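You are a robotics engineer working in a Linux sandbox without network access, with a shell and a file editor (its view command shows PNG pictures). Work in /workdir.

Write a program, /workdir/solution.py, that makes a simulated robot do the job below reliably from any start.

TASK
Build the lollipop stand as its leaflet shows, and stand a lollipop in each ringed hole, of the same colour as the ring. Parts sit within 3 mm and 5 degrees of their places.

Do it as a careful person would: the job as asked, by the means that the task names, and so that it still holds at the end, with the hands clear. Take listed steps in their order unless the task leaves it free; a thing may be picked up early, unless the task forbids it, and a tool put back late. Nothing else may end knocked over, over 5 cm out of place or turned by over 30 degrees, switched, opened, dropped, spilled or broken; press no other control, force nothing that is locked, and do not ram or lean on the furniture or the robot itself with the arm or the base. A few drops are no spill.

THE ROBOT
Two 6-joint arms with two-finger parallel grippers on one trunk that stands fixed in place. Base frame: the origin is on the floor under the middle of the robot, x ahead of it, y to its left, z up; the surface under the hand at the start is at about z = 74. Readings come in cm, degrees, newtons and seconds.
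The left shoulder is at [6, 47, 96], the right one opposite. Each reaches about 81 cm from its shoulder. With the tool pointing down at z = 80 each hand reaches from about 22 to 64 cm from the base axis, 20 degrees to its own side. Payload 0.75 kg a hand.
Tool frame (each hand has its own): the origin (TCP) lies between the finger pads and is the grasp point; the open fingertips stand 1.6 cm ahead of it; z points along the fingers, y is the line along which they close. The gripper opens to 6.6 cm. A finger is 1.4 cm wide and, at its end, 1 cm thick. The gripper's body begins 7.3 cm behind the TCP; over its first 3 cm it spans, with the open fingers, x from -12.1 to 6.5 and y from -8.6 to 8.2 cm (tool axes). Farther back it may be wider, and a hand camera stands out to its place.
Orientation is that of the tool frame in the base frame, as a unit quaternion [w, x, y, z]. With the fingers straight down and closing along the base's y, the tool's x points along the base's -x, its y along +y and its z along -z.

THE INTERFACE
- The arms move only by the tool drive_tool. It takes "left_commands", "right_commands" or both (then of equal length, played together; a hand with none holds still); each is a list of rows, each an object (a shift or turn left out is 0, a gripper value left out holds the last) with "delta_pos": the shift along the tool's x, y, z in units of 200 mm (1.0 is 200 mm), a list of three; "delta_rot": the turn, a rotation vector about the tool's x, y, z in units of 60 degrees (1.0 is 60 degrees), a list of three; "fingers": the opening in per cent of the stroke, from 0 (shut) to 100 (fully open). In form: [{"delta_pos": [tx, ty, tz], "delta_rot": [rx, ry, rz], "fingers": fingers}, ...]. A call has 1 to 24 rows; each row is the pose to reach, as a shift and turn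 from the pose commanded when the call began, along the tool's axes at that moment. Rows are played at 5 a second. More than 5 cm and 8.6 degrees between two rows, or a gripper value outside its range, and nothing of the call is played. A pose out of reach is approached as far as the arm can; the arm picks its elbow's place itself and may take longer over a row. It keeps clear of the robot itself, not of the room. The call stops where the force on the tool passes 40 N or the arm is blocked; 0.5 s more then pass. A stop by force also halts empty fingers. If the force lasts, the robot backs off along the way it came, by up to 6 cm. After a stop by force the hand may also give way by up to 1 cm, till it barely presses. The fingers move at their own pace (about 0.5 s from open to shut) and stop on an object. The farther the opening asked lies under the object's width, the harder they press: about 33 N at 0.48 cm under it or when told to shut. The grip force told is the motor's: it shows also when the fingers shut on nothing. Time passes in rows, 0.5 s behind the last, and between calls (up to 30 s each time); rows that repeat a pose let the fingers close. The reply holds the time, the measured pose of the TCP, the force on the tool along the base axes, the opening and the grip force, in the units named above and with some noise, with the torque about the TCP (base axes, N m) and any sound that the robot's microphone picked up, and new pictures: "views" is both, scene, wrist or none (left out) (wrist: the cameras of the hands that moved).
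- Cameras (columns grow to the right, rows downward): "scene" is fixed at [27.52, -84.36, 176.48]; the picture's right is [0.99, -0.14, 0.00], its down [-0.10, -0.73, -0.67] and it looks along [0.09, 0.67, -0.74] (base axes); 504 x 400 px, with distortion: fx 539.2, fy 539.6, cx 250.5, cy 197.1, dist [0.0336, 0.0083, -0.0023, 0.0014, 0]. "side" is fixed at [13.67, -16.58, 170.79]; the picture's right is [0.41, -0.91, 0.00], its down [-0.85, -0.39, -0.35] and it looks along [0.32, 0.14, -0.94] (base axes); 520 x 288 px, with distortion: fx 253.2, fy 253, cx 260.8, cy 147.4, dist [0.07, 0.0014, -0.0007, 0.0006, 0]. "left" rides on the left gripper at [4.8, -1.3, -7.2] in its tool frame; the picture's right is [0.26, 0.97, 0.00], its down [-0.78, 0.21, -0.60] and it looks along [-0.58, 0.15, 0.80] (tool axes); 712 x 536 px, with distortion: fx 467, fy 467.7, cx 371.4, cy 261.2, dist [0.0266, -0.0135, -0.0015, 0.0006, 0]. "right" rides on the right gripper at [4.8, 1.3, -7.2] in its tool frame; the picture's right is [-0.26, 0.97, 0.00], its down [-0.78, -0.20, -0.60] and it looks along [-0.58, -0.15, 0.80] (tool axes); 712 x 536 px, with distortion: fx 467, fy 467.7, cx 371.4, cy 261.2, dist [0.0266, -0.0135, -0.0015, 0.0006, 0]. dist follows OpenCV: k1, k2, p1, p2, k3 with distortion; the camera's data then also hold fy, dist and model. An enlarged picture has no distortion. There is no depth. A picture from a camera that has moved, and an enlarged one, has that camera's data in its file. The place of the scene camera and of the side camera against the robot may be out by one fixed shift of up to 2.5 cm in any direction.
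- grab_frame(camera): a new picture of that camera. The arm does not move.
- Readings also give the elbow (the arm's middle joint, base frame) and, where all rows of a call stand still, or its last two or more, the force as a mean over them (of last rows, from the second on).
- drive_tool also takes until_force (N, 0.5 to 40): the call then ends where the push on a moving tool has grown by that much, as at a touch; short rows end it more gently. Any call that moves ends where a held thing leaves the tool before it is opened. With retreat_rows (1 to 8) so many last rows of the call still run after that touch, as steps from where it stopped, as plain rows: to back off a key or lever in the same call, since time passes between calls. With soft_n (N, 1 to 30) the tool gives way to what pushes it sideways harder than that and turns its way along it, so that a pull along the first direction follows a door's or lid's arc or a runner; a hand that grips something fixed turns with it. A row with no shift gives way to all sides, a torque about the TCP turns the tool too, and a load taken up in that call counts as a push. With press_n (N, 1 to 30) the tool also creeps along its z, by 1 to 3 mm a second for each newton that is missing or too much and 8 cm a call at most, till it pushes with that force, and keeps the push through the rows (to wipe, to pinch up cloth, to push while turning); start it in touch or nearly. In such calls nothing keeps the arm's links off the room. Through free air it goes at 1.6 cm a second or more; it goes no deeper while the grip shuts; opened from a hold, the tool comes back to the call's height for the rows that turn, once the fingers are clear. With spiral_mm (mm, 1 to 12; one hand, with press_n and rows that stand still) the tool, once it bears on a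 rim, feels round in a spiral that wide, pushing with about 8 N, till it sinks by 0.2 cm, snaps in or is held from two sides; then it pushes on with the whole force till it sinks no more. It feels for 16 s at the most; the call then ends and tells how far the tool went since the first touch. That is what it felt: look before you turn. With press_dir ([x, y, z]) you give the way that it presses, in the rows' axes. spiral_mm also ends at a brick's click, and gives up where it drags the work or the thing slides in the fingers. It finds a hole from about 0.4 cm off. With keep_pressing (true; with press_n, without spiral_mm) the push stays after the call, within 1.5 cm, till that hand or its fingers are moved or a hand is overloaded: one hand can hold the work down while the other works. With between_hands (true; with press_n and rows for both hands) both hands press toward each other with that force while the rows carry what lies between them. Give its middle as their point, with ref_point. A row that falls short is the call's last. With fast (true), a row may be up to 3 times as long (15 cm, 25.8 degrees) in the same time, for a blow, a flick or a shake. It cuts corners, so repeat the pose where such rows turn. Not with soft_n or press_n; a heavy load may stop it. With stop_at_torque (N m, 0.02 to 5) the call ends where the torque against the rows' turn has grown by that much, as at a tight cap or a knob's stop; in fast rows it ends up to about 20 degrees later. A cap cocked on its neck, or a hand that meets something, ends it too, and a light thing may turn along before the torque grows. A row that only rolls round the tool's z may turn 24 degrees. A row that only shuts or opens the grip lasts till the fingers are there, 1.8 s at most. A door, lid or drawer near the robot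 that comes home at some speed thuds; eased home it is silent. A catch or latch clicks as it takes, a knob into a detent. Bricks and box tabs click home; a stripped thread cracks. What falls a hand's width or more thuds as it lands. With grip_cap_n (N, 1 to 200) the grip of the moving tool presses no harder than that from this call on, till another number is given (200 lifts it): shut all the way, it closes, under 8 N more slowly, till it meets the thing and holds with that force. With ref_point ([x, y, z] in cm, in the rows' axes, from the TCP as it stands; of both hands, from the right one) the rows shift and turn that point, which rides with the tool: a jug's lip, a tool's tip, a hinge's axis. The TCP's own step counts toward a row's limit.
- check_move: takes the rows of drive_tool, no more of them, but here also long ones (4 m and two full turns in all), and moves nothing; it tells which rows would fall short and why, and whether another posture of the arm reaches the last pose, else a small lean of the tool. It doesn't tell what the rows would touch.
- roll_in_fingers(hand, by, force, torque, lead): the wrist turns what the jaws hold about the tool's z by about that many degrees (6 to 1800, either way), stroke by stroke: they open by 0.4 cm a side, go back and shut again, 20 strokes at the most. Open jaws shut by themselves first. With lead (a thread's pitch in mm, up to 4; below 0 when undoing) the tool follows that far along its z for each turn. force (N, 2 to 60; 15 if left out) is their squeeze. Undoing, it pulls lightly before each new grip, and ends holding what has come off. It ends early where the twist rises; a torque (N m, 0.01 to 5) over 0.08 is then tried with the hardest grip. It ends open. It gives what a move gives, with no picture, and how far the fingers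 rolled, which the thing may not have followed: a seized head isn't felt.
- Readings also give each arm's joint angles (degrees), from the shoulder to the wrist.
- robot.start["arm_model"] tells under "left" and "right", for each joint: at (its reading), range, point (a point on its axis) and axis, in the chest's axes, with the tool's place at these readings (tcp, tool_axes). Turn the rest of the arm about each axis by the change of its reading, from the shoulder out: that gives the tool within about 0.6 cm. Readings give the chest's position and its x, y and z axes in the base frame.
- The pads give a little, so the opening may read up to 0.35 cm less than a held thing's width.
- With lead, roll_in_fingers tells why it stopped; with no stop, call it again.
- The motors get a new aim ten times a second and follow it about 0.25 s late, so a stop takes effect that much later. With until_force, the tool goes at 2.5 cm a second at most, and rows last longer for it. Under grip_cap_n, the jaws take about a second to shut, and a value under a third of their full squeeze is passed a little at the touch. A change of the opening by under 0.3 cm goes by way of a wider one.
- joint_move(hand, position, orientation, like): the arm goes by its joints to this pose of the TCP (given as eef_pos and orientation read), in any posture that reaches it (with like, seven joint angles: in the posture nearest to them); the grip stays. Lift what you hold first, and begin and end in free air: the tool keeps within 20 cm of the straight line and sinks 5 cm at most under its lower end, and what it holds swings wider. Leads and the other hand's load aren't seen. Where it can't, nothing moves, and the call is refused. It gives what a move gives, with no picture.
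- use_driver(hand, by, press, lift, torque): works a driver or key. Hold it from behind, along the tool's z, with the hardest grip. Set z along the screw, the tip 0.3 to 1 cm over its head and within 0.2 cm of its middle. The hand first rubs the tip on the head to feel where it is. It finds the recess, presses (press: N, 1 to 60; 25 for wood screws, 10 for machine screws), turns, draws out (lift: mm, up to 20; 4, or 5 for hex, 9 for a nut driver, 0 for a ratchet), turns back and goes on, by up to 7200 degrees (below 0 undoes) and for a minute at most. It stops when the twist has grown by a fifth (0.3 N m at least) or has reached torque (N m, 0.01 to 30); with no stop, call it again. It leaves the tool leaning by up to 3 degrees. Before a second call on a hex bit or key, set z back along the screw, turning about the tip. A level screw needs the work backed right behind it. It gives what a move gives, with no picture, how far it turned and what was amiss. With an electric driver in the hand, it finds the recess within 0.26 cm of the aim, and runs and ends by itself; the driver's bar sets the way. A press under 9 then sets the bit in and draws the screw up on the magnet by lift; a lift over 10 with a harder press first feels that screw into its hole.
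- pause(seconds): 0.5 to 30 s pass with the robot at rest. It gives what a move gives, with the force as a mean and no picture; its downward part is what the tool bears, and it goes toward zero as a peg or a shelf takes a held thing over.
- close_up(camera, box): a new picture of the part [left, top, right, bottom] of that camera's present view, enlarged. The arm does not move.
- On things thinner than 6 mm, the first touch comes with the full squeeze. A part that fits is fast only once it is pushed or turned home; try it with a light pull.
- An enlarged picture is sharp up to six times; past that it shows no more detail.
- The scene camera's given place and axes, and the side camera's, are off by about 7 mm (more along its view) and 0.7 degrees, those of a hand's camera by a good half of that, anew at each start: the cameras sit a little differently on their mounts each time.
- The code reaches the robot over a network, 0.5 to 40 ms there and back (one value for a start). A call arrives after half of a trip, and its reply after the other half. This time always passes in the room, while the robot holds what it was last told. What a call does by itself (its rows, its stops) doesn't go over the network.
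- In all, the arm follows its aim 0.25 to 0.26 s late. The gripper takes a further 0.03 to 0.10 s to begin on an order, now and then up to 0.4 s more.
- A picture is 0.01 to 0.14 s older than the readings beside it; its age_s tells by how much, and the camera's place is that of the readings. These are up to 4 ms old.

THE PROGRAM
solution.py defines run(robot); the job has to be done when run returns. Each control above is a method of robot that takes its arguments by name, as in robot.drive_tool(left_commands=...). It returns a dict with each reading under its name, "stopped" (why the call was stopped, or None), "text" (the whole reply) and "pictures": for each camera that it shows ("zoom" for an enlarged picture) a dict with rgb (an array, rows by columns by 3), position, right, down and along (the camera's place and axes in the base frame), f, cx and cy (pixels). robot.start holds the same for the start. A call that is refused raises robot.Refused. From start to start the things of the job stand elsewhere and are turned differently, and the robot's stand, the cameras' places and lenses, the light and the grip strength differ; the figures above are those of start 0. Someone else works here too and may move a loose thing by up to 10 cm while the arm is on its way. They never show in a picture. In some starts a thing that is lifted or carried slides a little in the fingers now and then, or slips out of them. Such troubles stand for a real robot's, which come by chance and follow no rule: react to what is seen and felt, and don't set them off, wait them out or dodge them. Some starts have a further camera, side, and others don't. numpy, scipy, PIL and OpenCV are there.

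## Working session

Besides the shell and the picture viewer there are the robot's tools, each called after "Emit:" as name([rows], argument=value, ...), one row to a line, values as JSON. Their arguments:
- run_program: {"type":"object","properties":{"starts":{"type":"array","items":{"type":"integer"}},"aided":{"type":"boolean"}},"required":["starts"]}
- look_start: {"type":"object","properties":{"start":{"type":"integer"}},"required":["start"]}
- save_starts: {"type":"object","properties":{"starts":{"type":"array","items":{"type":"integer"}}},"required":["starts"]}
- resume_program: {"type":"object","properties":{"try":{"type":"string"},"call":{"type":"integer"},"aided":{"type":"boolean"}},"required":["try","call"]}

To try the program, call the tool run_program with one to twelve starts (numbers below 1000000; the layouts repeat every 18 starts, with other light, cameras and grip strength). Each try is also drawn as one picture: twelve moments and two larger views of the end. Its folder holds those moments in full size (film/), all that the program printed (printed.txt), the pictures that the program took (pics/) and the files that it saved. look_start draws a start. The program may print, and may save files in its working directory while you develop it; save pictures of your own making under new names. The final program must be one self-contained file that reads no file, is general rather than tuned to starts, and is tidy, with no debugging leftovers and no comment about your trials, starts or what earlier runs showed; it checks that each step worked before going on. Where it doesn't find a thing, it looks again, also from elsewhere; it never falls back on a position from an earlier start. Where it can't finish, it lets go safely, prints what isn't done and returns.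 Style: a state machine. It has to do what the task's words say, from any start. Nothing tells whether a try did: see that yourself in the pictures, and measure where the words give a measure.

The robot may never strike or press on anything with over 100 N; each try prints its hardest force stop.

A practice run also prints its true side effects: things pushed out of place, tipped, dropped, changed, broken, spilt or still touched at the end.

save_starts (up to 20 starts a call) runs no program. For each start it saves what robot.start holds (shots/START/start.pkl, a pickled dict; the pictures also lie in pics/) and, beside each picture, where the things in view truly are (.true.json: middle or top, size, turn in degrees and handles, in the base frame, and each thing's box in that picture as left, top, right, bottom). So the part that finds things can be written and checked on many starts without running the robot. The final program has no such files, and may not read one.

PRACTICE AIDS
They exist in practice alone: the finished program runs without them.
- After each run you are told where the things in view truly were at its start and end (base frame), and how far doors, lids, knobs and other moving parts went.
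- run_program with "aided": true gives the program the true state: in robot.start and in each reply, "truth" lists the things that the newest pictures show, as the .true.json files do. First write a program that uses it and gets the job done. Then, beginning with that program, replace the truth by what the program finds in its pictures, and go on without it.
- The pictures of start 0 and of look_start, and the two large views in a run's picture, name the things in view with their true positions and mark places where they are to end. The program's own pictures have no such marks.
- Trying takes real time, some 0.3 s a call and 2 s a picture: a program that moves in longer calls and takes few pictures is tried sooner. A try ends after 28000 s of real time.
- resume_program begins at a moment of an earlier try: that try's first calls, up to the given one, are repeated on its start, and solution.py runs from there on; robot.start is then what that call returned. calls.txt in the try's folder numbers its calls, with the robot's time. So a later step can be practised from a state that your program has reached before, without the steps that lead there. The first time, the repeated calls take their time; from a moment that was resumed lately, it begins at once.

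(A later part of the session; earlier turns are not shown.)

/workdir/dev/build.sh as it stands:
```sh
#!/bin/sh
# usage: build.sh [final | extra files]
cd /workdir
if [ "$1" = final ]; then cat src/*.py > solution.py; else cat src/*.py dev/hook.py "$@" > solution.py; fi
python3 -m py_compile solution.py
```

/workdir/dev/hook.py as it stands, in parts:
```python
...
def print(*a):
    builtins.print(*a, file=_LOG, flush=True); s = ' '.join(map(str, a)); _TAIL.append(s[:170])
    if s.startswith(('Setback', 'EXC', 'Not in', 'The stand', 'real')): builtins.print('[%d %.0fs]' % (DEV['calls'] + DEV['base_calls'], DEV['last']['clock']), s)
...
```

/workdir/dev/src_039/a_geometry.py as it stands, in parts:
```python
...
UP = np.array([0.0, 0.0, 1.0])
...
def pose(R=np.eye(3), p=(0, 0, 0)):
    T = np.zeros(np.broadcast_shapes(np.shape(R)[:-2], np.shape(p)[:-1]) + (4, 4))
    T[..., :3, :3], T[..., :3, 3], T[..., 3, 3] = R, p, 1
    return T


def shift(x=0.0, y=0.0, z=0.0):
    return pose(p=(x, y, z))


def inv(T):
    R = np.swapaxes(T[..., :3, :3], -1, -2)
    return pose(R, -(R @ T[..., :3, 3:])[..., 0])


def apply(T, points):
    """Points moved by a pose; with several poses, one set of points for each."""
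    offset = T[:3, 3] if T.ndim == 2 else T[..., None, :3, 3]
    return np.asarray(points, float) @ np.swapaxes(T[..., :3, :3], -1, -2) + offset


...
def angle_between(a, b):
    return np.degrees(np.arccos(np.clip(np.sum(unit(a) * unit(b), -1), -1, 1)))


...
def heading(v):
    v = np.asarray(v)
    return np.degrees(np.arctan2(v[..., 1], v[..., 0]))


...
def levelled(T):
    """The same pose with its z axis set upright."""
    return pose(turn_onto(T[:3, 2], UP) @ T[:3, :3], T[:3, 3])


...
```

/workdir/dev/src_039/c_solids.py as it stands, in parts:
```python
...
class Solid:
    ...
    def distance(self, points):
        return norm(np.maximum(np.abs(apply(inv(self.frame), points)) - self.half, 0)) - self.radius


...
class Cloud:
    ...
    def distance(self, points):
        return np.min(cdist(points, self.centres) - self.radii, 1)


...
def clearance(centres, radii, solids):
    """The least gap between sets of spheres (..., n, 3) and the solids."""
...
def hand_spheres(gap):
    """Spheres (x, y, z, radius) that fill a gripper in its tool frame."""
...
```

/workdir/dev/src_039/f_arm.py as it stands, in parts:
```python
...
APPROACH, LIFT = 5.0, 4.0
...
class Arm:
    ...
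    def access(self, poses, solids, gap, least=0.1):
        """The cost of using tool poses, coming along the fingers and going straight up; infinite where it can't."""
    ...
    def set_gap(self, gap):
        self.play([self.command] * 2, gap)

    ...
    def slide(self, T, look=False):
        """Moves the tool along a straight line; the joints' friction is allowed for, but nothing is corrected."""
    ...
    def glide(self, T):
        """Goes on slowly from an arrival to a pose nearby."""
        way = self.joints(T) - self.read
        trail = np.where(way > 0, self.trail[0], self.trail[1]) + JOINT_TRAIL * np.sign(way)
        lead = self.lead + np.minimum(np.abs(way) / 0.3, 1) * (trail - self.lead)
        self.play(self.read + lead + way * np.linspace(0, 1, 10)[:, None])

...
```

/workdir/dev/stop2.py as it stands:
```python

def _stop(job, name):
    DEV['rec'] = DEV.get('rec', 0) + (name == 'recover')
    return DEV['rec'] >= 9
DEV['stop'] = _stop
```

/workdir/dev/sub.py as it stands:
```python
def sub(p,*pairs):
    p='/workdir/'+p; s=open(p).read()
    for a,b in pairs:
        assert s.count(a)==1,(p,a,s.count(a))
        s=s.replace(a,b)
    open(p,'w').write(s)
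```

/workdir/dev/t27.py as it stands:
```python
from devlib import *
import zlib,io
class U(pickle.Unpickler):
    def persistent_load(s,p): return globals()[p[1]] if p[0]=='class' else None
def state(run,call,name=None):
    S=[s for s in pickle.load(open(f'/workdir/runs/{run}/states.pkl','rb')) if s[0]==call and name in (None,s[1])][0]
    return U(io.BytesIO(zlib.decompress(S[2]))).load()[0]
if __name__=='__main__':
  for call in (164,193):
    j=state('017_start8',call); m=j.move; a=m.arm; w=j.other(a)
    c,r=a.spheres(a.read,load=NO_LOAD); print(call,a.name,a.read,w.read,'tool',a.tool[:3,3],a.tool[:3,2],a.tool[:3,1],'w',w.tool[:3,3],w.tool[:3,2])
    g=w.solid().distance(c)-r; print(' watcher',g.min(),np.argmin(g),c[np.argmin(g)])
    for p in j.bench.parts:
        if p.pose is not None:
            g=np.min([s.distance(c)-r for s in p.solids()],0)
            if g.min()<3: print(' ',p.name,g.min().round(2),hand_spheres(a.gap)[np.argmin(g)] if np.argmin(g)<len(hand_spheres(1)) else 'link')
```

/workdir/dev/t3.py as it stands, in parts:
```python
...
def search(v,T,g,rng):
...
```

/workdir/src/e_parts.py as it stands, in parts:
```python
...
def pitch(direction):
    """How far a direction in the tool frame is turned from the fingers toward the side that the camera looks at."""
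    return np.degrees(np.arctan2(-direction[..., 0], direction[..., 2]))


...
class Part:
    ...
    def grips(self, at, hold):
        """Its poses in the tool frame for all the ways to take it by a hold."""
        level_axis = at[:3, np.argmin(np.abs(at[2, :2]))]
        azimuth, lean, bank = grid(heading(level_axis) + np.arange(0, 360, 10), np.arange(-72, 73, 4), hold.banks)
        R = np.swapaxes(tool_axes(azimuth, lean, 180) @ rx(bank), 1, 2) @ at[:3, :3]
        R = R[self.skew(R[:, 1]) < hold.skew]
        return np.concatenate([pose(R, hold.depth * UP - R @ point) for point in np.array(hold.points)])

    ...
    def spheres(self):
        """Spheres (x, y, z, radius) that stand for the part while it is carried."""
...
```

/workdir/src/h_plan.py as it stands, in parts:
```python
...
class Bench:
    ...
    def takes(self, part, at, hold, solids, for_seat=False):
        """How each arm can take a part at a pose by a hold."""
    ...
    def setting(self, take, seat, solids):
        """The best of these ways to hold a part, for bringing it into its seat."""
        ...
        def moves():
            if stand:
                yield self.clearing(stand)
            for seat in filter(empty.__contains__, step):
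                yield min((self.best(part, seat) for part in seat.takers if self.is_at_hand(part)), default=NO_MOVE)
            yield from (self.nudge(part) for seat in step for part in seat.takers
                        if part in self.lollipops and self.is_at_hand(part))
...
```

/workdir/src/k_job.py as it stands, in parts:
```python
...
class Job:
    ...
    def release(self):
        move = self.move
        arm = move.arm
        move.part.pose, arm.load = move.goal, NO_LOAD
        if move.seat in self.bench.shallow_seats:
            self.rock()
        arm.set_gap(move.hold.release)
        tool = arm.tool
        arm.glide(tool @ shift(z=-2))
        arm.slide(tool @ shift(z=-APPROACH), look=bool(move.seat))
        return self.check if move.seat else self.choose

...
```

```bash
cd /workdir; grep -v ' fit\|home?' runs/041_start145/log.txt | cut -c1-200
```

```text
[283 651s] inspect 
>>   lean 4.5 (0.00 0.59|5.0) (0.38 -0.51|5.9) (0.42 -0.03|4.2) (-0.03 0.22|1.7) (0.37 0.04|3.5) (0.28 -0.06|3.2) (0.34 0.33|4.1)
[290 671s] approach ('sign', 'left', 0.3, array([51.5 ,  1.23]), 'straighten2.0')
[292 684s] straighten 
     miss [-0.22 -0.21  0.19] 1.9999999999999991
     miss [-0.    0.02 -0.  ] 1.9999999999999991
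[297 693s] choose 
[297 693s] inspect 
>>   lean -1.7 (-0.13 0.66|5.3) (0.22 -0.46|5.2) (0.35 0.04|3.8) (-0.14 0.29|1.9) (0.28 0.10|3.1) (0.19 -0.01|1.8) (0.23 0.38|3.8)
[303 712s] approach ('pink lollipop', 'right', 3.2, 'seat', 'set_upright0.0')
[306 725s] set_upright 
     miss [-0.06 -0.03 -0.07] F [-3.1, -4.8, -1.1]
     gap 2.64
     upright off [0.1  0.14 0.18] turn [ 0.4 -0.1 -0.1] F [2.8, 3.6, 2.3] dq [-0.33 -0.47  0.46  0.2  -0.17  0.17] gap 2.64
[310 733s] release 
     rocked [-0.01 -1.  ] -0.6 [ 0.    0.46 -0.1 ]
     rocked [-0.01 -1.  ] 0.42 [ 0.1  -0.29 -0.23]
[316 745s] check 
[316 745s] choose 
[316 745s] inspect 
>>   lean -3.0 (0.33 -0.29|4.8) (-0.14 0.08|0.1) (0.29 0.52|5.1) (-0.08 0.28|1.7) (0.33 0.10|3.5) (0.23 -0.02|2.2) (0.23 0.38|3.8)
[321 758s] approach ('sign', 'left', 0.4, array([51.42,  1.2 ]), 'straighten-2.0')
[323 770s] straighten 
     miss [-0.36  0.05  0.04] -1.999999999999999
     miss [-0.    0.08  0.06] -1.999999999999999
[328 779s] choose 
[328 779s] inspect 
>>   lean 1.3 (0.34 -0.28|4.6) (-0.16 0.11|0.3) (0.30 0.52|5.3) (-0.10 0.31|1.9) (0.32 0.11|3.2) (0.20 -0.01|1.7) (0.21 0.39|3.9)
[334 798s] approach ('pink lollipop', 'right', 0.9, 'seat', 'set_upright0.0')
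[337 812s] set_upright 
     miss [-0.05  0.07 -0.07] F [-4.1, -4.2, 0.0]
     gap 2.52
     upright off [-0.19  0.12  0.16] turn [0.1 0.1 0.3] F [-1.1, -0.3, 2.8] dq [ 0.17  1.15  0.19 -0.46  0.2   0.49] gap 2.52
[340 817s] release 
     rocked [ 0.16 -0.99] -0.6 [-0.06  0.47 -0.01]
     rocked [ 0.16 -0.99] 0.42 [ 0.14 -0.48 -0.31]
[346 829s] check 
[346 829s] choose 
[346 829s] inspect 
>>   lean 1.4 (0.31 -0.29|4.1) (0.49 0.13|4.7) (0.37 0.54|5.6) (-0.10 0.27|1.9) (0.30 0.11|3.6) (0.17 0.00|1.6) (0.16 0.41|3.7)
[351 842s] approach ('blue lollipop', 'left', 2.3, 'seat', 'set_upright0.0')
[353 854s] set_upright 
     miss [ 0.03 -0.    0.02] F [-3.8, 4.8, -0.8]
     gap 2.58
     upright off [-0.01 -0.02  0.12] turn [-0.2  0.2 -0.2] F [3.8, -5.9, 1.1] dq [-0.47 -0.65  0.65  0.67 -0.23 -0.69] gap 2.58
[356 860s] release 
     rocked [-0.01 -1.  ] -0.6 [-0.13  0.61 -0.14]
     rocked [-0.01 -1.  ] 0.42 [-0.2  -0.42 -0.19]
[362 872s] check 
[362 872s] choose 
[362 872s] inspect 
>>   lean 2.2 (0.32 -0.52|5.7) (0.41 -0.43|5.6) (0.41 0.50|5.8) (0.09 0.29|2.6) (0.45 0.06|4.6) (0.31 -0.06|2.8) (0.29 0.34|4.0)
[368 892s] approach ('pink lollipop', 'right', 0.8, 'seat', 'set_upright0.0')
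[372 910s] set_upright 
     miss [ 0.05  0.01 -0.03] F [-3.0, -2.8, -0.6]
     gap 2.52
     upright off [0.15 0.16 0.16] turn [ 0.3 -0.3 -0. ] F [-0.4, -0.4, -0.1] dq [ 0.29  0.91 -0.49 -0.17  0.45  0.06] gap 2.52
[375 915s] release 
     rocked [ 0.16 -0.99] -0.6 [-0.06  0.51 -0.02]
     rocked [ 0.16 -0.99] 0.42 [ 0.1  -0.42 -0.26]
[381 927s] check 
[381 927s] choose 
[381 927s] inspect 
>>   lean 4.1 (0.39 -0.26|4.4) (0.42 -0.46|5.7) (0.53 0.44|6.0) (0.06 0.29|2.6) (0.44 0.05|4.3) (0.31 -0.07|2.8) (0.28 0.35|3.8)
[386 943s] approach ('sign', 'left', 0.3, array([51.45,  1.27]), 'straighten2.0')
[389 959s] straighten 
     miss [-0.02  0.03  0.03] 1.9999999999999991
     miss [ 0.04 -0.13  0.07] 1.9999999999999991
[394 968s] choose 
[394 968s] inspect 
>>   lean -1.1 (0.31 -0.22|3.9) (0.36 -0.41|5.4) (0.48 0.50|6.3) (0.02 0.33|2.3) (0.40 0.08|4.1) (0.28 -0.04|2.3) (0.27 0.37|3.9)
[400 987s] approach ('blue lollipop', 'left', 3.6, 'seat', 'set_upright0.0')
[402 995s] set_upright 
     miss [-0.15 -0.04 -0.08] F [-3.5, 4.0, 0.0]
     gap 2.6
     upright off [-0.03 -0.02 -0.03] turn [ 0.2  0.3 -0.3] F [3.1, -4.3, 0.6] dq [-0.4  -1.12  1.1   0.79 -0.77 -1.03] gap 2.6
[406 1003s] release 
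     rocked [-0.18 -0.98] -0.6 [0.05 0.6  0.01]
     rocked [-0.18 -0.98] 0.42 [-0.17 -0.31 -0.06]
[412 1016s] check 
[412 1016s] choose 
[412 1016s] inspect 
>>   lean 4.2 (0.39 -0.28|4.8) (-0.62 -0.22|4.9) (0.45 0.50|5.9) (0.01 0.36|2.8) (0.38 0.09|3.9) (0.27 -0.03|2.6) (0.25 0.39|4.0)
[418 1035s] approach ('sign', 'left', 0.3, array([51.49,  1.16]), 'straighten2.0')
[420 1047s] straighten 
     miss [-0.08 -0.16 -0.13] 1.9999999999999993
     miss [ 0.   -0.05  0.01] 1.9999999999999993
[425 1056s] choose 
[425 1056s] inspect 
>>   lean -1.6 (0.38 -0.27|4.7) (-0.67 -0.21|5.1) (0.43 0.51|6.1) (-0.02 0.39|2.9) (0.36 0.11|3.8) (0.26 -0.02|2.7) (0.23 0.41|4.0)
[431 1075s] approach ('pink lollipop', 'right', 0.9, 'seat', 'set_upright0.0')
[434 1087s] set_upright 
     miss [ 0.02 -0.02 -0.02] F [-2.9, -3.9, -0.7]
     gap 2.51
     upright off [0.09 0.14 0.22] turn [0.6 0.1 0.3] F [1.8, 2.2, -0.2] dq [ 0.54 -0.34  0.41 -0.78  0.01  0.78] gap 2.51
[437 1093s] release 
     rocked [ 0.16 -0.99] -0.6 [-0.07  0.41 -0.05]
     rocked [ 0.16 -0.99] 0.42 [ 0.13 -0.32 -0.26]
[443 1105s] check 
[443 1105s] choose 
[443 1105s] inspect 
>>   lean -3.2 (0.25 -0.33|4.3) (-0.53 -0.45|5.8) (-0.16 0.69|6.0) (-0.01 0.34|2.0) (0.37 0.08|3.8) (0.27 -0.05|2.5) (0.24 0.38|4.0)
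[448 1118s] approach ('sign', 'left', 0.4, array([51.53,  1.2 ]), 'straighten-2.0')
[450 1128s] straighten 
     miss [-0.16  0.05 -0.03] -1.9999999999999991
     miss [ 0.1  -0.03  0.06] -1.9999999999999991
[455 1138s] choose 
[455 1138s] inspect 
>>   lean -3.1 (0.24 -0.37|4.7) (-0.58 -0.44|6.1) (-0.17 0.70|6.4) (-0.04 0.35|2.3) (0.34 0.09|4.0) (0.25 -0.04|2.7) (0.20 0.39|3.9)
[461 1156s] approach ('sign', 'left', 0.4, array([51.58,  1.22]), 'straighten-2.0')
[463 1166s] straighten 
     miss [-0.01  0.03 -0.01] -1.9999999999999993
     miss [ 0.08 -0.1  -0.09] -1.9999999999999993
[468 1176s] choose 
[468 1176s] inspect 
>>   lean 1.4 (0.18 -0.34|4.4) (-0.58 -0.40|5.7) (-0.24 0.72|6.2) (-0.07 0.41|2.5) (0.31 0.12|3.8) (0.21 -0.00|2.3) (0.17 0.41|4.0)
[474 1194s] approach ('pink lollipop', 'right', 0.8, 'seat', 'set_upright0.0')
[477 1206s] set_upright 
     miss [ 0.04 -0.03  0.06] F [-3.4, -4.1, -0.8]
     gap 2.51
     upright off [-0.03  0.13  0.23] turn [0.2 0.1 0.1] F [-2.6, -3.3, 0.3] dq [ 0.31  0.96 -0.3  -0.27  0.1   0.24] gap 2.51
[480 1212s] release 
     rocked [ 0.16 -0.99] -0.6 [-0.02  0.44 -0.11]
     rocked [ 0.16 -0.99] 0.42 [ 0.2  -0.41 -0.36]
[486 1224s] check 
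[486 1224s] choose 
[486 1224s] inspect 
>>   lean 2.4 (0.18 -0.33|4.0) (-0.54 -0.45|6.0) (-0.10 0.72|6.1) (-0.02 0.37|2.5) (0.35 0.09|3.8) (0.27 -0.04|2.5) (0.21 0.39|4.0)
[491 1236s] finish 
The stand is built and filled.
The blue lollipop still leans.
The purple lollipop still leans.
real 439 s, cpu 83 s
```

```bash
cd /workdir; cp -r src dev/src_041_upright; cp dev/src_039/* src/; cd dev; cat > /tmp/ed4.py <<'EOF'
from sub import sub
sub('src/k_job.py',
('''        arm.set_gap(move.hold.release)
        arm.slide(arm.tool @ shift(z=-APPROACH), look=bool(move.seat))
''','''        arm.set_gap(move.hold.release)
        tool = arm.tool
        arm.glide(tool @ shift(z=-2))
        arm.slide(tool @ shift(z=-APPROACH), look=bool(move.seat))
'''))
EOF
PYTHONPATH=. python3 /tmp/ed4.py; cd ..; cat dev/brief.sh; grep -v ' fit' runs/033_start150/log.txt | sed -n '/^\[1[3-9][0-9] /,/^\[22[0-9] /p' | cut -c1-330 | head -90
```

```text
#!/bin/sh
# brief.sh RUN... : one line for each move
for r in "$@"; do echo "== $r"; awk '/^\[/ && /approach/ {gsub(/ lollipop|array|np.float64/,""); printf "\n%s", $0; next} /Setback|EXC|lean|swept/ {printf " | %s", $0; next} /^\[/ && /line_up|survey|regain|inspect/ {printf " %s", $3}' runs/$r/log.txt | tr -s ' ' | cut -c1-230; echo; done
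[131 322s] insert 
     entry off [0.01 0.   1.26] turn [-0.3  0.   0. ] F [0.2, 0.4, 1.6] dq [-0.38  0.74  0.52 -0.31 -0.38  0.5 ] gap 1.85
     half off [ 0.02 -0.09  0.56] turn [-0.2  0.  -0.1] F [-0.6, -0.2, 1.6] dq [-0.32  0.72  0.34 -0.2  -0.32  0.22] gap 1.85
     push 1 off [ 0.07 -0.09  0.02] turn [-0.2 -0.1  0.1] F [-0.8, 0.1, 2.7] dq [-0.27  0.86  0.27  0.24 -0.2  -0.01] gap 1.85
     home? post [ 0.02 -0.12  0.01] 0.7191805436238736
[136 327s] release 
[138 331s] check 
     home? post [ 0.07 -0.05 -0.02] 0.5816950208927831
[139 331s] choose 
[139 331s] approach ('shelf', 'right', 3.3, 'seat', 'h0')
[143 346s] grasp 
     miss [-0.16 -0.06 -0.  ] F [-2.0, -2.2, 2.3]
     gap 4.73
[146 351s] carry 
[147 354s] line_up 
     hover off [-0.08 -0.03  1.85 -0.04 -0.03  1.91] turn [-0.2  0.2  0.1] F [-2.6, -1.7, -0.8] dq [ 0.29  0.69  0.04  0.29  0.   -0.31] gap 4.73
[151 365s] insert 
     entry off [-0.02  0.02  1.07 -0.04  0.02  1.1 ] turn [-0.1 -0.  -0. ] F [-1.4, -0.9, -0.6] dq [ 0.22  0.77  0.    0.44  0.06 -0.48] gap 4.73
     half off [ 0.04  0.06  0.67 -0.    0.06  0.69] turn [-0.  -0.2 -0.1] F [0.1, -0.2, 0.1] dq [ 0.18  0.94  0.01  0.55  0.16 -0.59] gap 4.73
     push 1 off [-0.07  0.12  0.08 -0.04  0.12  0.07] turn [ 0.  -0.1  0.1] F [1.0, -0.1, 2.9] dq [ 0.18  0.89  0.27  0.22  0.08 -0.38] gap 4.73
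     home? shelf [-0.12  0.05  0.06 -0.06  0.05  0.07] 0.24771914514489932
[156 370s] release 
[158 374s] check 
     home? shelf [-0.04 -0.01  0.05 -0.04 -0.01  0.02] 0.24092702747211994
[159 374s] choose 
Setback: no part that is next in turn can be reached.
[159 374s] recover 
[159 374s] survey 
     home? shelf [ 0.01  0.08 -0.11  0.04  0.08 -0.17] 0.19525386392510932
[177 419s] find_parts 
    sign [ 47.9 -22.1  76.3]; pink [31.   9.7 75.3]; blue [34.4 34.7 75.4]; purple [57.2 35.1 75.3]; orange [30.1 25.5 75.4]; green [64.5 33.  75.4]; yellow [49.9 31.4 75.4]; red [ 35.7 -12.3  75.3]; brown [44.3 20.  81.6]
[177 419s] choose 
Setback: no part that is next in turn can be reached.
[177 419s] recover 
[177 419s] survey 
     home? shelf [-0.03  0.01  0.04  0.01  0.01 -0.  ] 0.15002305048980932
[195 469s] find_parts 
    sign [ 47.9 -22.1  76.3]; pink [31.   9.7 75.4]; blue [34.4 34.7 75.3]; purple [57.2 35.1 75.3]; orange [30.1 25.5 75.4]; green [64.5 33.  75.4]; yellow [49.9 31.4 75.4]; red [ 35.8 -12.3  75.4]; brown [44.1 19.8 81.5]
[195 469s] choose 
Setback: no part that is next in turn can be reached.
[195 469s] recover 
[195 469s] survey 
     home? shelf [-0.06 -0.01  0.1  -0.03 -0.01  0.05] 0.19975696945687613
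[214 521s] find_parts 
    sign [ 47.9 -22.1  76.4]; pink [31.   9.7 75.3]; blue [34.4 34.8 75.4]; purple [57.3 35.2 75.3]; orange [30.1 25.5 75.4]; green [64.5 33.  75.4]; yellow [49.9 31.4 75.4]; red [ 35.7 -12.3  75.3]; brown [44.5 19.4 82.2]
[214 521s] choose 
Setback: no part that is next in turn can be reached.
[214 521s] recover 
[214 521s] survey 
     home? shelf [ 0.02  0.05 -0.05  0.04  0.05 -0.08] 0.09074666846211281
[233 572s] find_parts 
    sign [ 47.9 -22.2  76.3]; pink [31.   9.7 75.4]; blue [34.4 34.7 75.4]; purple [57.3 35.1 75.3]; orange [30.1 25.5 75.4]; green [64.5 33.  75.4]; yellow [50.  31.4 75.4]; red [ 35.7 -12.3  75.3]; brown [44.4 19.2 82.3]
[233 572s] choose 
[233 572s] approach ('sign', 'right', 1.4, 'seat', 'h0')
[236 588s] grasp 
     miss [-0.03 -0.02  0.06] F [0.8, 0.0, 0.8]
     gap 0.23
[240 594s] carry 
[241 598s] line_up 
     hover off [-0.05  0.01  2.09 -0.04  0.01  2.09] turn [ 0.1 -0.  -0.1] F [0.7, 0.4, 0.9] dq [ 0.28  1.19 -0.53  0.03  0.5   0.06] gap 0.23
[245 612s] insert 
     entry off [-0.04  0.02  1.   -0.04  0.02  1.  ] turn [0.  0.2 0. ] F [0.4, 0.2, 0.8] dq [ 0.3   0.97 -0.23  0.    0.26 -0.1 ] gap 0.23
     half off [-0.01  0.03  0.7  -0.02  0.03  0.69] turn [-0.1  0.1  0.1] F [0.4, -0.1, 1.1] dq [ 0.26  0.9   0.07  0.19  0.1  -0.18] gap 0.23
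     push 0 off [-0.06 -0.01  0.07 -0.06 -0.01  0.06] turn [-0.1  0.1 -0. ] F [-1.4, -1.8, 0.2] dq [ 0.26  1.07 -0.54  0.06  0.48  0.  ] gap 0.23
     home? sign [-0.14  0.15  0.01 -0.21  0.15  0.06] 1.1949192480835829
[250 617s] release 
[252 620s] check 
     home? sign [ 0.03  0.11  0.03 -0.02  0.11  0.04] 0.4871869131963025
[253 620s] choose 
[253 620s] approach ('pink lollipop', 'left', 0.5, 'seat', 'h0')
[256 630s] grasp 
     miss [-0.05 -0.02 -0.03] F [0.7, 0.1, 1.1]
     gap 2.61
[260 637s] carry 
[262 647s] line_up 
     tip at [-0.67  1.55  0.  ] beside [0.16 0.89 0.  ] pitch 76.2 [ 0.   -0.04  0.57]
     tip at [0.78 0.6  0.  ] beside [ 0.16  0.89 -0.  ] pitch 72.5 [-0.03 -0.02  0.69]
     tip at [0.06 0.97 0.  ] beside [ 0.16  0.89 -0.  ] pitch 72.1 [-0.01 -0.04  0.61]
     hover off [ 0.03 -0.05  2.24] turn [-0.2 -0.1  0. ] F [0.1, -1.7, 1.9] dq [ 0.52  0.78  0.83  0.63 -0.41 -0.48] gap 2.53
[266 656s] insert 
     entry off [0.02 0.02 1.03] turn [-0.1 -0.  -0.4] F [0.7, -0.8, 0.8] dq [0.4  0.97 0.3  0.14 0.05 0.02] gap 2.53
     half off [0.02 0.02 0.77] turn [-0.2 -0.  -0.2] F [0.1, -0.8, 1.3] dq [ 0.42  0.94  0.37  0.23 -0.04  0.02] gap 2.53
     push 0 off [0.05 0.03 0.3 ] turn [-0.2 -0.1 -0.2] F [0.4, -1.4, 1.0] dq [ 0.4   0.93  0.4   0.17 -0.07  0.04] gap 2.53
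[270 661s] release 
[272 664s] check 
     home? pink lollipop [-0.02  0.02  0.1 ] 1.4681602535391887
[272 664s] choose 
[272 664s] approach ('blue lollipop', 'left', 2.2, 'seat', 'h0')
[275 674s] grasp 
     miss [-0.1   0.08 -0.03] F [-1.5, 0.3, 11.9]
```

```bash
cd /workdir/dev; cat > t72.py <<'EOF'
from t27 import *
for call in (159,177,214,233):
    j=state('033_start150',call,'choose'); b=j.bench; seat=b.steps[2][0]; part=b.sign
    solids=b.solids(part); hold=part.holds[0]
    print(call,'sign',part.pose[:3,3],heading(part.pose[:3,0]),angle_between(part.pose[:3,2],UP),'base',b.base.pose[:3,3],heading(b.base.pose[:3,0]),len(b.clutter))
    helds=part.grips(part.pose,hold); tools=part.pose@inv(helds)
    ts=list(b.takes(part,part.pose,hold,solids,True))
    for t in ts:
        m=b.setting(t,seat,solids)
        print('  ',t.arm.name,len(t.costs),t.costs.min(),np.unique(np.round(pitch(-t.helds[:,:3,2]))),m.cost)
    if not ts:
        near=[s for s in solids if s.distance(part.pose[None,:3,3])[0]<12]; body=part.spheres()
        for s in near:
            tips=hand_spheres(hold.opening)[:12]
            print('   ',type(s).__name__,clearance(apply(part.pose,body[:,:3]),body[:,3],[s]), np.sort(clearance(apply(tools,tips[:,:3]),tips[:,3],[s]))[[0,-1]])
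        for a in j.arms:
            print('   ',a.name,[ (type(s).__name__,np.isfinite(a.access(tools,[s],hold.opening)).sum()) for s in solids+part.solids()])
EOF
python3 t72.py
```

```text
159 sign [ 47.88 -22.14  76.35] 21.713563253824766 3.5198768167248256 base [47.74  1.29 76.67] -0.209798880813122 5Traceback (most recent call last):
  File "/workdir/dev/t72.py", line 15, in <module>
    print('   ',type(s).__name__,clearance(apply(part.pose,body[:,:3]),body[:,3],[s]), np.sort(clearance(apply(tools,tips[:,:3]),tips[:,3],[s]))[[0,-1]])
                                                                                       ~~~~~~~~~~~~~~~~~~~~~~~~~~~~~~~~~~~~~~~~~~~~~~~~~~~~~~~~~^^^^^^^^
IndexError: index 0 is out of bounds for axis 0 with size 0
```

```bash
cd /workdir; cat src/g_finding.py
```

```text
# ---------------------------------------------------------------- finding things

LEAFLET_WIDTH, LEAFLET_LEAN = 42.0, 25.0
HOLDERS = (24.0, 11.2, 2.0), (15.0, 14.0, 2.0)


def patches(view, colour):
    """The convex outline, in pixels, of each patch of a colour."""
    contours = cv2.findContours(view.mask(colour), cv2.RETR_EXTERNAL, cv2.CHAIN_APPROX_SIMPLE)[0]
    return [2.0 * cv2.convexHull(c)[:, 0] for c in contours if cv2.contourArea(c) >= 12]


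def find_board(board, view, level):
    """Finds a board by its rings, given the rough height of its top. The camera's pose may be well out."""
    spots = {}
    for colour in board.rings:
        circles = [cv2.minEnclosingCircle(view.on_level(outline, level)[:, :2].astype(np.float32))
                   for outline in patches(view, colour)]
        spots[colour] = [complex(*centre) for centre, radius in circles if 0.7 < radius / RING_RADIUS < 1.4]
    rings = {colour: complex(*xy) for colour, xy in board.rings.items()}
    guesses = {}
    for a, b in itertools.combinations(rings, 2):
        for p, q in itertools.product(spots[a], spots[b]):
            turn = (q - p) / (rings[b] - rings[a])
            if 0.8 < abs(turn) < 1.25:
                origin = p - turn * rings[a]
                hits = tuple((c, s) for c in rings for s in spots[c] if abs(origin + turn * rings[c] - s) < 1)
                guesses[hits] = pose(rz(np.angle(turn, deg=True)), (origin.real, origin.imag, level))
    for hits in sorted(guesses, key=len, reverse=True)[:3]:
        points = [(*board.rings[colour], 0) for colour, _ in hits]
        pixels = view.project([(spot.real, spot.imag, level) for _, spot in hits])

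        def misses(x):
            return np.r_[(view.project(apply(guesses[hits] @ from_twist(x), points)) - pixels).ravel(), x / 2]
        guess = guesses[hits] @ from_twist(least_squares(misses, np.zeros(6)).x)
        fit = fit_outline(board.outline, [view], guess, doubt(5, 2), (20, 12, 6, 3, 2), 1.2)
        if board.is_seen(fit):
            return fit
    return None


def showing(views, point, most=8):
    """The nearest views that have a point in plain view."""
    return sorted((view for view in views if view.shows(point[None])[0]),
                  key=lambda view: norm(view.at[:3, 3] - point))[:most]


class TableMap:
    """Views laid over a grid of half-centimetre cells that covers the table around the base."""

    def __init__(self, base, views, xs=(-20, 28), ys=(-52, 56)):
        self.views, self.tints = views, {}
        self.frame = base @ shift(xs[0], ys[0], TABLE - base[2, 3])
        x, y = np.meshgrid(np.arange(0, xs[1] - xs[0], 0.5), np.arange(0, ys[1] - ys[0], 0.5))
        self.points = apply(self.frame, np.stack([x, y, 0 * x], -1))
        picture, self.unseen = self.picture(1.5)
        self.level, self.coloured = picture.mean(-1) / np.median(picture.mean(-1)), hue_saturation(picture)[1] > 0.28
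        self.holders, self.leaflet = self.find_holders(), self.find_leaflet()

    def place(self, cell, angle, height=0.0):
        return self.frame @ pose(rz(angle), (cell[0] / 2, cell[1] / 2, height))

    def covers(self, points, margin=0.0):
        xy = apply(inv(self.frame), points)[..., :2]
        return np.all((xy > margin) & (xy < np.array(self.points.shape[1::-1]) / 2 - margin), -1)

    def share_of(self, colour, heights):
        """For each cell, how far the views agree that the colour fills these heights above it."""
        total, count = 0, 0
        for height in heights:
            if height not in self.tints:
                colours, seen = map(np.array, zip(*(view.colours_at(self.points + height * UP) for view in self.views)))
                self.tints[height] = hue_saturation(colours[seen]), seen
            tints, seen = self.tints[height]
            alike = np.zeros(seen.shape, np.float32)
            alike[seen] = likeness(*tints, colour)
            total, count = total + alike.sum(0), count + seen.sum(0)
        return np.float32(total / (count + 0.5 * len(heights)))

    def picture(self, height):
        """The median colour of each cell, and the cells that no view shows."""
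        layers = []
        for view in self.views:
            colours, seen = view.colours_at(self.points + height * UP)
            seen &= angle_between(view.at[:3, 3] - self.points, UP) < 52
            layers.append(np.where(seen[..., None], colours, np.nan))
        layers = np.sort(layers, 0)
        picture = np.take_along_axis(layers, np.sum(np.isfinite(layers), 0)[None] // 2, 0)[0]
        return np.where(np.isnan(picture), np.nanmedian(picture, (0, 1)), picture), np.isnan(picture[..., 0])

    def matches(self, shares, length, width, rounding, count):
        """The best places (cell, angle) of an oblong with rounded corners whose shares exceed those around it."""
        half = math.ceil(math.hypot(length, width)) + 6
        offsets = np.stack(np.meshgrid(*[np.arange(-half, half + 1) / 2] * 2), -1)
        angles = np.arange(0, 180, min(40 / length, 5) if length > 2 * rounding else 180)
        responses = []
        for angle in angles:
            beyond = np.abs(offsets @ rz(angle)[:2, :2]) - np.array([length, width]) / 2 + rounding
            outside = norm(np.maximum(beyond, 0)) - rounding
            inner, outer = outside <= 0, (outside > 0.7 * rounding) & (outside < 0.7 * rounding + 1.5)
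            responses.append(cv2.filter2D(shares, -1, inner / inner.sum() - outer / outer.sum(),
                                          borderType=cv2.BORDER_CONSTANT))
        best, turns, found = np.max(responses, 0), np.argmax(responses, 0), []
        for _ in range(count):
            _, value, _, cell = cv2.minMaxLoc(best)
            if value > 0.15:
                found.append((cell, angles[turns[cell[::-1]]]))
            cv2.circle(best, cell, 6, 0, -1)
        return found

    def strokes(self, colour, heights, length, width, count):
        return self.matches(self.share_of(colour, heights), length, width, width / 2, count)

    def find_holders(self):
        darkness, holders = np.clip((0.8 - self.level) / 0.25, 0, 1 - 0.7 * self.coloured), []
        for size in HOLDERS:
            for cell, angle in self.matches(darkness, *size[:2], 0, 1):
                holders.append(Solid(self.place(cell, angle, size[2] / 2), np.array(size) / 2 + [0.1, 0.1, 0]))
                darkness[holders[-1].distance(self.points) < 1] = 0
        return holders

    def is_over_holder(self, point):
        return any(holder.distance(np.r_[point[:2], TABLE + 1][None])[0] <= 0 for holder in self.holders)

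    def clutter(self, known):
        """Solids for what else is on the table, and a flat one for all that is not bare table."""
        apart, off_holders = (clearance(self.points[..., None, :], 0, solids) > 3 for solids in (known, self.holders))
        bulky = Relief(self.frame, smoothed(smoothed((self.unseen | self.coloured) & apart, 1, 4), 9, 6), 4.5)
        sweets = smoothed((self.level < 0.4) & apart & off_holders, 6, 6)
        trays = [block(self.place((x, y), 0), (-2.5, depth / 2 + 2.5), (-1.5, width / 2 + 1.5), (0, 6))
                 for x, y, depth, width, _ in cv2.connectedComponentsWithStats(np.uint8(sweets))[2][1:] if x > 0]
        marked = Relief(self.frame, (self.unseen | smoothed((self.level < 0.7) | self.coloured, 5, 1)) & apart, 0)
        return [*self.holders, *trays, bulky, self.leaflet], marked

    def find_leaflet(self):
        """The leaning leaflet, found by the foot and sides of its creamy paper; else a wall across the back."""
        picture, _ = self.picture(0.2)
        warmth = np.float32((picture[..., 0] - picture[..., 2]) / picture.mean(-1))
        sideways, backward = (np.clip((np.roll(warmth, -2, k) - np.roll(warmth, 2, k)) / 0.04, -1, 1) for k in (0, 1))
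        cells, first = round(LEAFLET_WIDTH), round(0.6 * warmth.shape[1])
        side = np.roll(cv2.blur(sideways, (12, 3)), -8, 1)
        scores = cv2.blur(backward, (3, 2 * cells)) + 0.15 * (np.roll(side, cells, 0) - np.roll(side, -cells, 0))
        _, best, _, (column, row) = cv2.minMaxLoc(scores[:, first:-14])
        if best < 0.5:
            return block(self.place((first + 8, 0), 0), (0, 60), (-50, 150), (0, 27))
        foot, half = self.place((first + column - 1, row), 0), LEAFLET_WIDTH / 2 + 0.5
        return block(foot @ pose(ry(LEAFLET_LEAN)), (0, 30), (-half, half), (0, 31))


def disc(diameter):
    return cv2.getStructuringElement(cv2.MORPH_ELLIPSE, (round(2 * diameter) | 1,) * 2)


def smoothed(mask, hole, speck):
    """A table mask without the holes and the specks of up to these widths."""
    closed = cv2.morphologyEx(np.uint8(mask), cv2.MORPH_CLOSE, disc(hole))
    return cv2.morphologyEx(closed, cv2.MORPH_OPEN, disc(speck)) > 0


def find_sign(sign, table):
    """Finds the sign standing upright."""
    fits = []
    for cell, angle in table.strokes('print', (3.5, 5, 6.5, 11.8), 2 * sign.half_width, 1.2, 14):
        guess = table.place(cell, angle - 90, 2.3)
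        views = showing(table.views, apply(guess, (0, 0, 7)), 8)
        if views:
            fits.append(fit_outline(sign.outline, views, guess, doubt((0.5, 2, 5), (0.7, 1, 0.3)), (20, 12, 8, 5, 3)))
    fits = [fit for fit in fits if sign.is_seen(fit) and fit.share('top', 'side', 'foot') > 0.6]
    return max(fits, key=Fit.matched, default=NOT_FOUND)


def find_post(post, table, is_free):
    """Finds a post that stands in a hole or lies on the table."""
    guesses = [table.place(cell, 0, 2.2 + post.half) for cell, _ in table.strokes('wood', (4, 6, 8), 2, 2, 6)]
    guesses += [table.place(cell, angle, height) @ pose(ry(90))
                for height in (1, 3.3) for cell, angle in table.strokes('wood', (height,), 8, 2, 3)]
    fits = []
    for guess in guesses:
        views = showing(table.views, guess[:3, 3], 6)
        if views and is_free(guess[:3, 3]):
            turn = (1, 1, 0.01) if guess[2, 2] > 0.9 else (8, 3, 0.01)
            fits.append(fit_outline(post.outline, views, guess, doubt(turn, 0.7), (16, 10, 6, 4, 3)))
    return max(filter(post.is_seen, fits), key=Fit.share, default=NOT_FOUND)


def resting_stick(lollipop, views, head):
    """The likeliest direction of the stick of a lollipop at rest, and the evidence for it."""
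    lowest = math.degrees(math.asin(min((head[2] - TABLE - lollipop.stick_radius) / lollipop.length, 1)))
    azimuth, dip = grid(np.arange(0, 360, 2.5), np.arange(lowest, -7, -3))
    directions = (rz(azimuth) @ ry(dip))[..., 0]
    neck, stick = lollipop.stick_evidence(views, head, directions, 0.42)
    evidence = stick * (0.3 + neck) + 0.2 * (dip == lowest) + 0.3 * (dip == 90)
    return directions[np.argmax(evidence)], evidence.max()


def find_lollipop(lollipop, table, is_free):
    """Finds a lollipop at rest by its round head, at any height where one may lie or stand, and by its stick."""
    tried, best = [], (0, NOT_FOUND)
    for height in (1.35, 3.6, 8.1, 12.7, 17.4):
        for cell, _ in table.strokes(lollipop.colour, (height,), 2.4, 2.4, 8 if height < 10 else 3):
            guess = table.place(cell, 0, height)
            views = showing(table.views, guess[:3, 3], 6)
            if not views or not is_free(guess[:3, 3]):
                continue
            fit = fit_outline(lollipop.head_outline, views, guess, doubt(0.01, (0.7, 0.7, 1)), (16, 10, 6, 4, 3))
            head = fit.pose[:3, 3].copy()
            rise = head[2] - TABLE - lollipop.resting[2, 3]
            is_seen = lollipop.is_seen(fit, 0.3 if rise > 5 and table.is_over_holder(head) else 0.45)
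            if not is_seen or not is_free(head) or rise < -1 or any(norm(head - p) < 0.7 for p in tried):
                continue
            tried.append(fit.pose[:3, 3])
            head[2] -= rise * (rise < 0.6)
            direction, evidence = resting_stick(lollipop, views, head)
            score = fit.share() * evidence * min(len(views), 3) ** 0.5 * (0.6 if height > 10 else 1)
            dev_print('      ?', lollipop.colour, head, direction, '%.2f %.2f' % (fit.share(), evidence), len(views))
            if evidence > 0.4 and score > best[0]:
                guess = pose(rz(heading(direction)) @ ry(-angle_between(direction, -UP)), head)
                spreads = ((3, 0.5, 0.01), (0.05, 0.3, 0.3)) if rise < 0.6 else ((2, 2, 0.01), 0.3)
                best = score, fit_outline(lollipop.outline, views, guess, doubt(*spreads), (4, 3, 2))
    return best[1]


def calibrate(arms, sightings, base):
    """Fits the arms' errors and the base's pose to its poses in the cameras; returns it and each view's misfit."""
    count = len(ERROR_SPREAD)
    groups = []
    for arm in arms:
        own = [(view, fit) for view, fit in sightings if view.arm == arm.name]
        spreads = [np.linalg.inv(fit.information) + np.diag([0.15] * 3 + [0.03] * 3) ** 2 for _, fit in own]
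        groups.append((np.array([view.joints for view, _ in own]).reshape(-1, 6),
                       np.array([fit.pose for _, fit in own]).reshape(-1, 4, 4),
                       np.array([np.linalg.inv(np.linalg.cholesky(s)) for s in spreads]).reshape(-1, 6, 6)))

    def placed(x):
        return base @ pose(rz(x[-1]), x[-4:-1])

    def misfits(x):
        rows = []
        for i, (arm, (q, seen, weights)) in enumerate(zip(arms, groups)):
            arm.calibrate(x[i * count:(i + 1) * count] * ERROR_SPREAD)
            if len(q):
                twists = to_twist(inv(arm.chain.tool(q) @ arm.camera @ seen) @ placed(x))
                rows.append((weights @ twists[..., None])[..., 0])
        return np.vstack(rows)

    def residuals(x):
        misses = misfits(x).ravel()
        return np.r_[misses / (1 + (misses / 3) ** 2) ** 0.25, x[:-4], (placed(x)[2, 3] - TABLE - Base.size[2]) / 0.3]

    x = least_squares(residuals, np.r_[np.concatenate([arm.errors / ERROR_SPREAD for arm in arms]), [0] * 4]).x
    return placed(x), np.sqrt(np.mean(misfits(x) ** 2, 1))
```

```bash
cd /workdir; cat src/a_geometry.py; cat src/c_solids.py
```

```text
"""Builds the lollipop stand and stands a lollipop in each ringed hole.

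Lengths are in cm, angles in degrees, and a pose is a 4 x 4 matrix.
"""
import contextlib
import copy
import itertools
import math
from dataclasses import dataclass, field

import cv2
import numpy as np
from scipy.optimize import least_squares
from scipy.spatial.distance import cdist
from scipy.spatial.transform import Rotation


# ---------------------------------------------------------------- geometry

UP = np.array([0.0, 0.0, 1.0])


def norm(v):
    return np.linalg.norm(v, axis=-1)


def unit(v):
    v = np.asarray(v, float)
    return v / np.maximum(norm(v), 1e-12)[..., None]


def rot(vector):
    """Rotation matrix of a rotation vector."""
    return cv2.Rodrigues(np.radians(np.asarray(vector, float)))[0]


def rotvec(R):
    return np.degrees(Rotation.from_matrix(R).as_rotvec())


def about_axis(axis, angles):
    """Rotations about a coordinate axis, for one angle or an array of them."""
    angles = np.radians(angles)
    i, j = (axis + 1) % 3, (axis + 2) % 3
    R = np.zeros(np.shape(angles) + (3, 3))
    R[..., axis, axis] = 1
    R[..., i, i] = R[..., j, j] = np.cos(angles)
    R[..., j, i] = np.sin(angles)
    R[..., i, j] = -R[..., j, i]
    return R


def rx(angles):
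    return about_axis(0, angles)


def ry(angles):
    return about_axis(1, angles)


def rz(angles):
    return about_axis(2, angles)


def pose(R=np.eye(3), p=(0, 0, 0)):
    T = np.zeros(np.broadcast_shapes(np.shape(R)[:-2], np.shape(p)[:-1]) + (4, 4))
    T[..., :3, :3], T[..., :3, 3], T[..., 3, 3] = R, p, 1
    return T


def shift(x=0.0, y=0.0, z=0.0):
    return pose(p=(x, y, z))


def inv(T):
    R = np.swapaxes(T[..., :3, :3], -1, -2)
    return pose(R, -(R @ T[..., :3, 3:])[..., 0])


def apply(T, points):
    """Points moved by a pose; with several poses, one set of points for each."""
    offset = T[:3, 3] if T.ndim == 2 else T[..., None, :3, 3]
    return np.asarray(points, float) @ np.swapaxes(T[..., :3, :3], -1, -2) + offset


def from_twist(x):
    return pose(rot(x[:3]), x[3:6])


def to_twist(T):
    return np.concatenate([rotvec(T[..., :3, :3]), T[..., :3, 3]], -1)


def angle_between(a, b):
    return np.degrees(np.arccos(np.clip(np.sum(unit(a) * unit(b), -1), -1, 1)))


def wrap(angle):
    return (angle + 180) % 360 - 180


def heading(v):
    v = np.asarray(v)
    return np.degrees(np.arctan2(v[..., 1], v[..., 0]))


def turn_onto(a, b):
    """The smallest rotation that takes direction a to direction b."""
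    axis = np.cross(a, b)
    if norm(axis) < 1e-9:
        axis = np.cross(a, np.eye(3)[np.argmin(np.abs(a))])
    return rot(unit(axis) * angle_between(a, b))


def levelled(T):
    """The same pose with its z axis set upright."""
    return pose(turn_onto(T[:3, 2], UP) @ T[:3, :3], T[:3, 3])


def blend(A, B, t):
    R = A[:3, :3] @ rot(t * rotvec(A[:3, :3].T @ B[:3, :3]))
    return pose(R, A[:3, 3] + t * (B[:3, 3] - A[:3, 3]))


def grid(*ranges):
    """Every combination of the values, as one flat array for each range."""
    return [values.ravel() for values in np.meshgrid(*ranges, indexing='ij')]


def tool_axes(azimuth, lean, roll=0.0):
    """Fingers leaning from straight down toward the azimuth; roll 0 has the camera underneath."""
    return rz(azimuth) @ ry(180 - np.asarray(lean)) @ rz(roll)


# ---------------------------------------------------------------- keeping clear

@dataclass
class Solid:
    """A box with rounded edges: all points within `radius` of the box of these half sizes."""
    frame: np.ndarray
    half: tuple
    radius: float = 0.0

    def distance(self, points):
        return norm(np.maximum(np.abs(apply(inv(self.frame), points)) - self.half, 0)) - self.radius


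@dataclass
class Cloud:
    """A solid made of spheres."""
    centres: np.ndarray
    radii: np.ndarray

    def distance(self, points):
        return np.min(cdist(points, self.centres) - self.radii, 1)


class Relief:
    """The marked half-centimetre cells of a level grid, raised to a height."""

    def __init__(self, frame, mask, height):
        self.frame, self.height = frame, height
        self.gaps = np.clip(cv2.distanceTransform(np.uint8(~mask), cv2.DIST_L2, 5) / 2 - 0.25, 0, 50)

    def distance(self, points):
        x, y, z = np.moveaxis(apply(inv(self.frame), points), -1, 0)
        row, column = (np.clip(np.rint(2 * v), 0, n - 1).astype(int) for v, n in zip((y, x), self.gaps.shape))
        return np.hypot(self.gaps[row, column], np.maximum(z - self.height, 0))


def block(frame, xs, ys, zs, radius=0.0):
    low, high = np.array([xs, ys, zs], float).T
    return Solid(frame @ pose(p=(low + high) / 2), (high - low) / 2, radius)


def clearance(centres, radii, solids):
    """The least gap between sets of spheres (..., n, 3) and the solids."""
    points = centres.reshape(-1, 3)
    gaps = np.full(len(points), 50.0)
    for first, solid in itertools.product(range(0, len(points), 8000), solids):
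        batch = slice(first, first + 8000)
        gaps[batch] = np.minimum(gaps[batch], solid.distance(points[batch]))
    return np.min(gaps.reshape(centres.shape[:-1]) - radii, -1)


def is_in_sight(eyes, points, solids):
    """For each eye and point, whether the line of sight is free of the solids."""
    ways = unit(eyes[:, None] - points)[:, :, None]
    distances = np.geomspace(0.7, 18, 16)
    return clearance(points[:, None] + ways * distances[:, None], 0.08 * distances, solids) > 0


def hand_spheres(gap):
    """Spheres (x, y, z, radius) that fill a gripper in its tool frame."""
    finger = ((1.1, 0.25, 0.5), (0.3, 0.6, 0.55), (-0.7, 0.8, 0.7), (-1.9, 1.05, 0.9), (-3.3, 1.35, 1.15),
              (-5.0, 1.75, 1.35), (-6.6, 1.75, 1.35))
    pairs = list(itertools.product((-1, 1), repeat=2))
    spheres = [(sx * x, sy * (gap / 2 + r), z, r) for z, x, r in finger for sx, sy in pairs]
    spheres += [(sx * 1.5, sy * y, -8.8, 2.7) for y in (1.2, 3.6, 5.4, 7.0) for sx, sy in pairs]
    spheres += [(x, y, z, 2.9) for x, z in ((-10.3, -10.6), (-8.0, -11.5), (-5.5, -12.0)) for y in (-1.3, 1.3)]
    spheres += [(x, y, z, 1.6) for x, z in ((5.8, -8.2), (4.2, -9.0)) for y in (-1.4, 1.4)]
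    spheres += [(-1.2, 0, -13, 4.6), (0, 0, -17, 4), (0, 0, -21, 4)]
    return np.array(spheres)
```

```bash
cd /workdir/dev; cat > /tmp/ed5.py <<'EOF'
from sub import sub
sub('src/e_parts.py',
('''        """Its poses in the tool frame for all the ways to take it by a hold."""
        level_axis''','''        """Its poses in the tool frame for all the ways to take it by a hold. Flat faces are taken squarely."""
        at = at if isinstance(self, Rod) else levelled(at)
        level_axis'''))
EOF
PYTHONPATH=. python3 /tmp/ed5.py; python3 t72.py; cd ..; python3 - <<'EOF'
import glob,re,collections
C=collections.Counter(); N=collections.Counter()
for f in sorted(glob.glob('/workdir/runs/0[1-3]*/log.txt')):
    part=None; st=None; out=[]; moves=[]
    for l in open(f):
        m=re.match(r"\[(\d+) (\d+)s\] (\w+) ?(.*)",l)
        if m:
            st=m[3]
            if st=='approach': part=m[4].split("'")[1] if "'" in m[4] else '?'
            if st=='carry': moves.append(part); N[part.split()[-1] if part else None]+=1
        if l.startswith('Setback') and re.search('slipped|left the|not in the hand|no longer',l): out.append((len(moves),part,st,l[9:70].strip()))
    if out: print(f.split('/')[3],out)
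print(N)
EOF
```

```text
159 sign [ 47.88 -22.14  76.35] 21.713563253824766 3.5198768167248256 base [47.74  1.29 76.67] -0.209798880813122 5
   right 255 1.1639786040055154e-31 [-72. -68. -64. -60. -56. -52. -48. -44. -40. -36. -32. -28. -24. -20. -16. -12.  -8.  -4.   0.   4.   8.  12.  16.  20.  24.  28.  32.  36.  40.  44.  48.  52.  56.] 1.3319959470868201
177 sign [ 47.86 -22.14  76.32] 21.609400375448764 3.6369508746556667 base [47.67  1.24 76.67] -0.3413211490599163 5
   right 255 2.323099934081901e-32 [-72. -68. -64. -60. -56. -52. -48. -44. -40. -36. -32. -28. -24. -20. -16. -12.  -8.  -4.   0.   4.   8.  12.  16.  20.  24.  28.  32.  36.  40.  44.  48.  52.  56.] 1.301760053527349
214 sign [ 47.86 -22.12  76.38] 21.757354297988527 3.555840739818859 base [47.71  1.27 76.67] -0.3028529163753033 5
   right 255 6.093107800219915e-32 [-72. -68. -64. -60. -56. -52. -48. -44. -40. -36. -32. -28. -24. -20. -16. -12.  -8.  -4.   0.   4.   8.  12.  16.  20.  24.  28.  32.  36.  40.  44.  48.  52.  56.] 1.301699807003773
   left 2 5.044014106006305 [-56.  56.] 5.491326739496815
233 sign [ 47.89 -22.16  76.28] 21.786298133598088 3.4769293529656484 base [47.65  1.23 76.67] -0.3515062730075482 5
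   right 255 8.748442441116436e-32 [-72. -68. -64. -60. -56. -52. -48. -44. -40. -36. -32. -28. -24. -20. -16. -12.  -8.  -4.   0.   4.   8.  12.  16.  20.  24.  28.  32.  36.  40.  44.  48.  52.  56.] 1.2965323756535727
   left 2 5.3582856397886935 [-56.  56.] 5.805502344602398
020_start37 [(5, 'shelf', 'line_up', 'the shelf is not in the hand as it was.'), (5, 'shelf', 'regain', 'the shelf is not in the hand as it was.')]
020_start39 [(1, 'green lollipop', 'carry', 'the right arm stopped (stopped in row 21 (right hand): the he')]
025_start90 [(12, 'yellow lollipop', 'carry', 'the yellow lollipop has slipped out of the fingers.')]
025_start96 [(2, 'post', 'grasp', 'the post has slipped out of the fingers.')]
032_start135 [(2, 'purple lollipop', 'grasp', 'the purple lollipop has slipped out of the fingers.')]
033_start150 [(4, 'post', 'carry', 'the right arm stopped (stopped in row 10 (right hand): the he')]
033_start152 [(3, 'shelf', 'grasp', 'the shelf has slipped out of the fingers.')]
033_start153 [(3, 'purple lollipop', 'carry', 'the left arm stopped (stopped in row 3 (left hand): the held')]
Counter({'lollipop': 410, 'post': 97, 'shelf': 44, 'sign': 38})
```

```bash
cd /workdir; dev/build.sh dev/stop2.py; du -sh runs; df -h /workdir | tail -1
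```

```text
3.7G	runs
/dev/vda        252G  5.2G   76G   7% /
```

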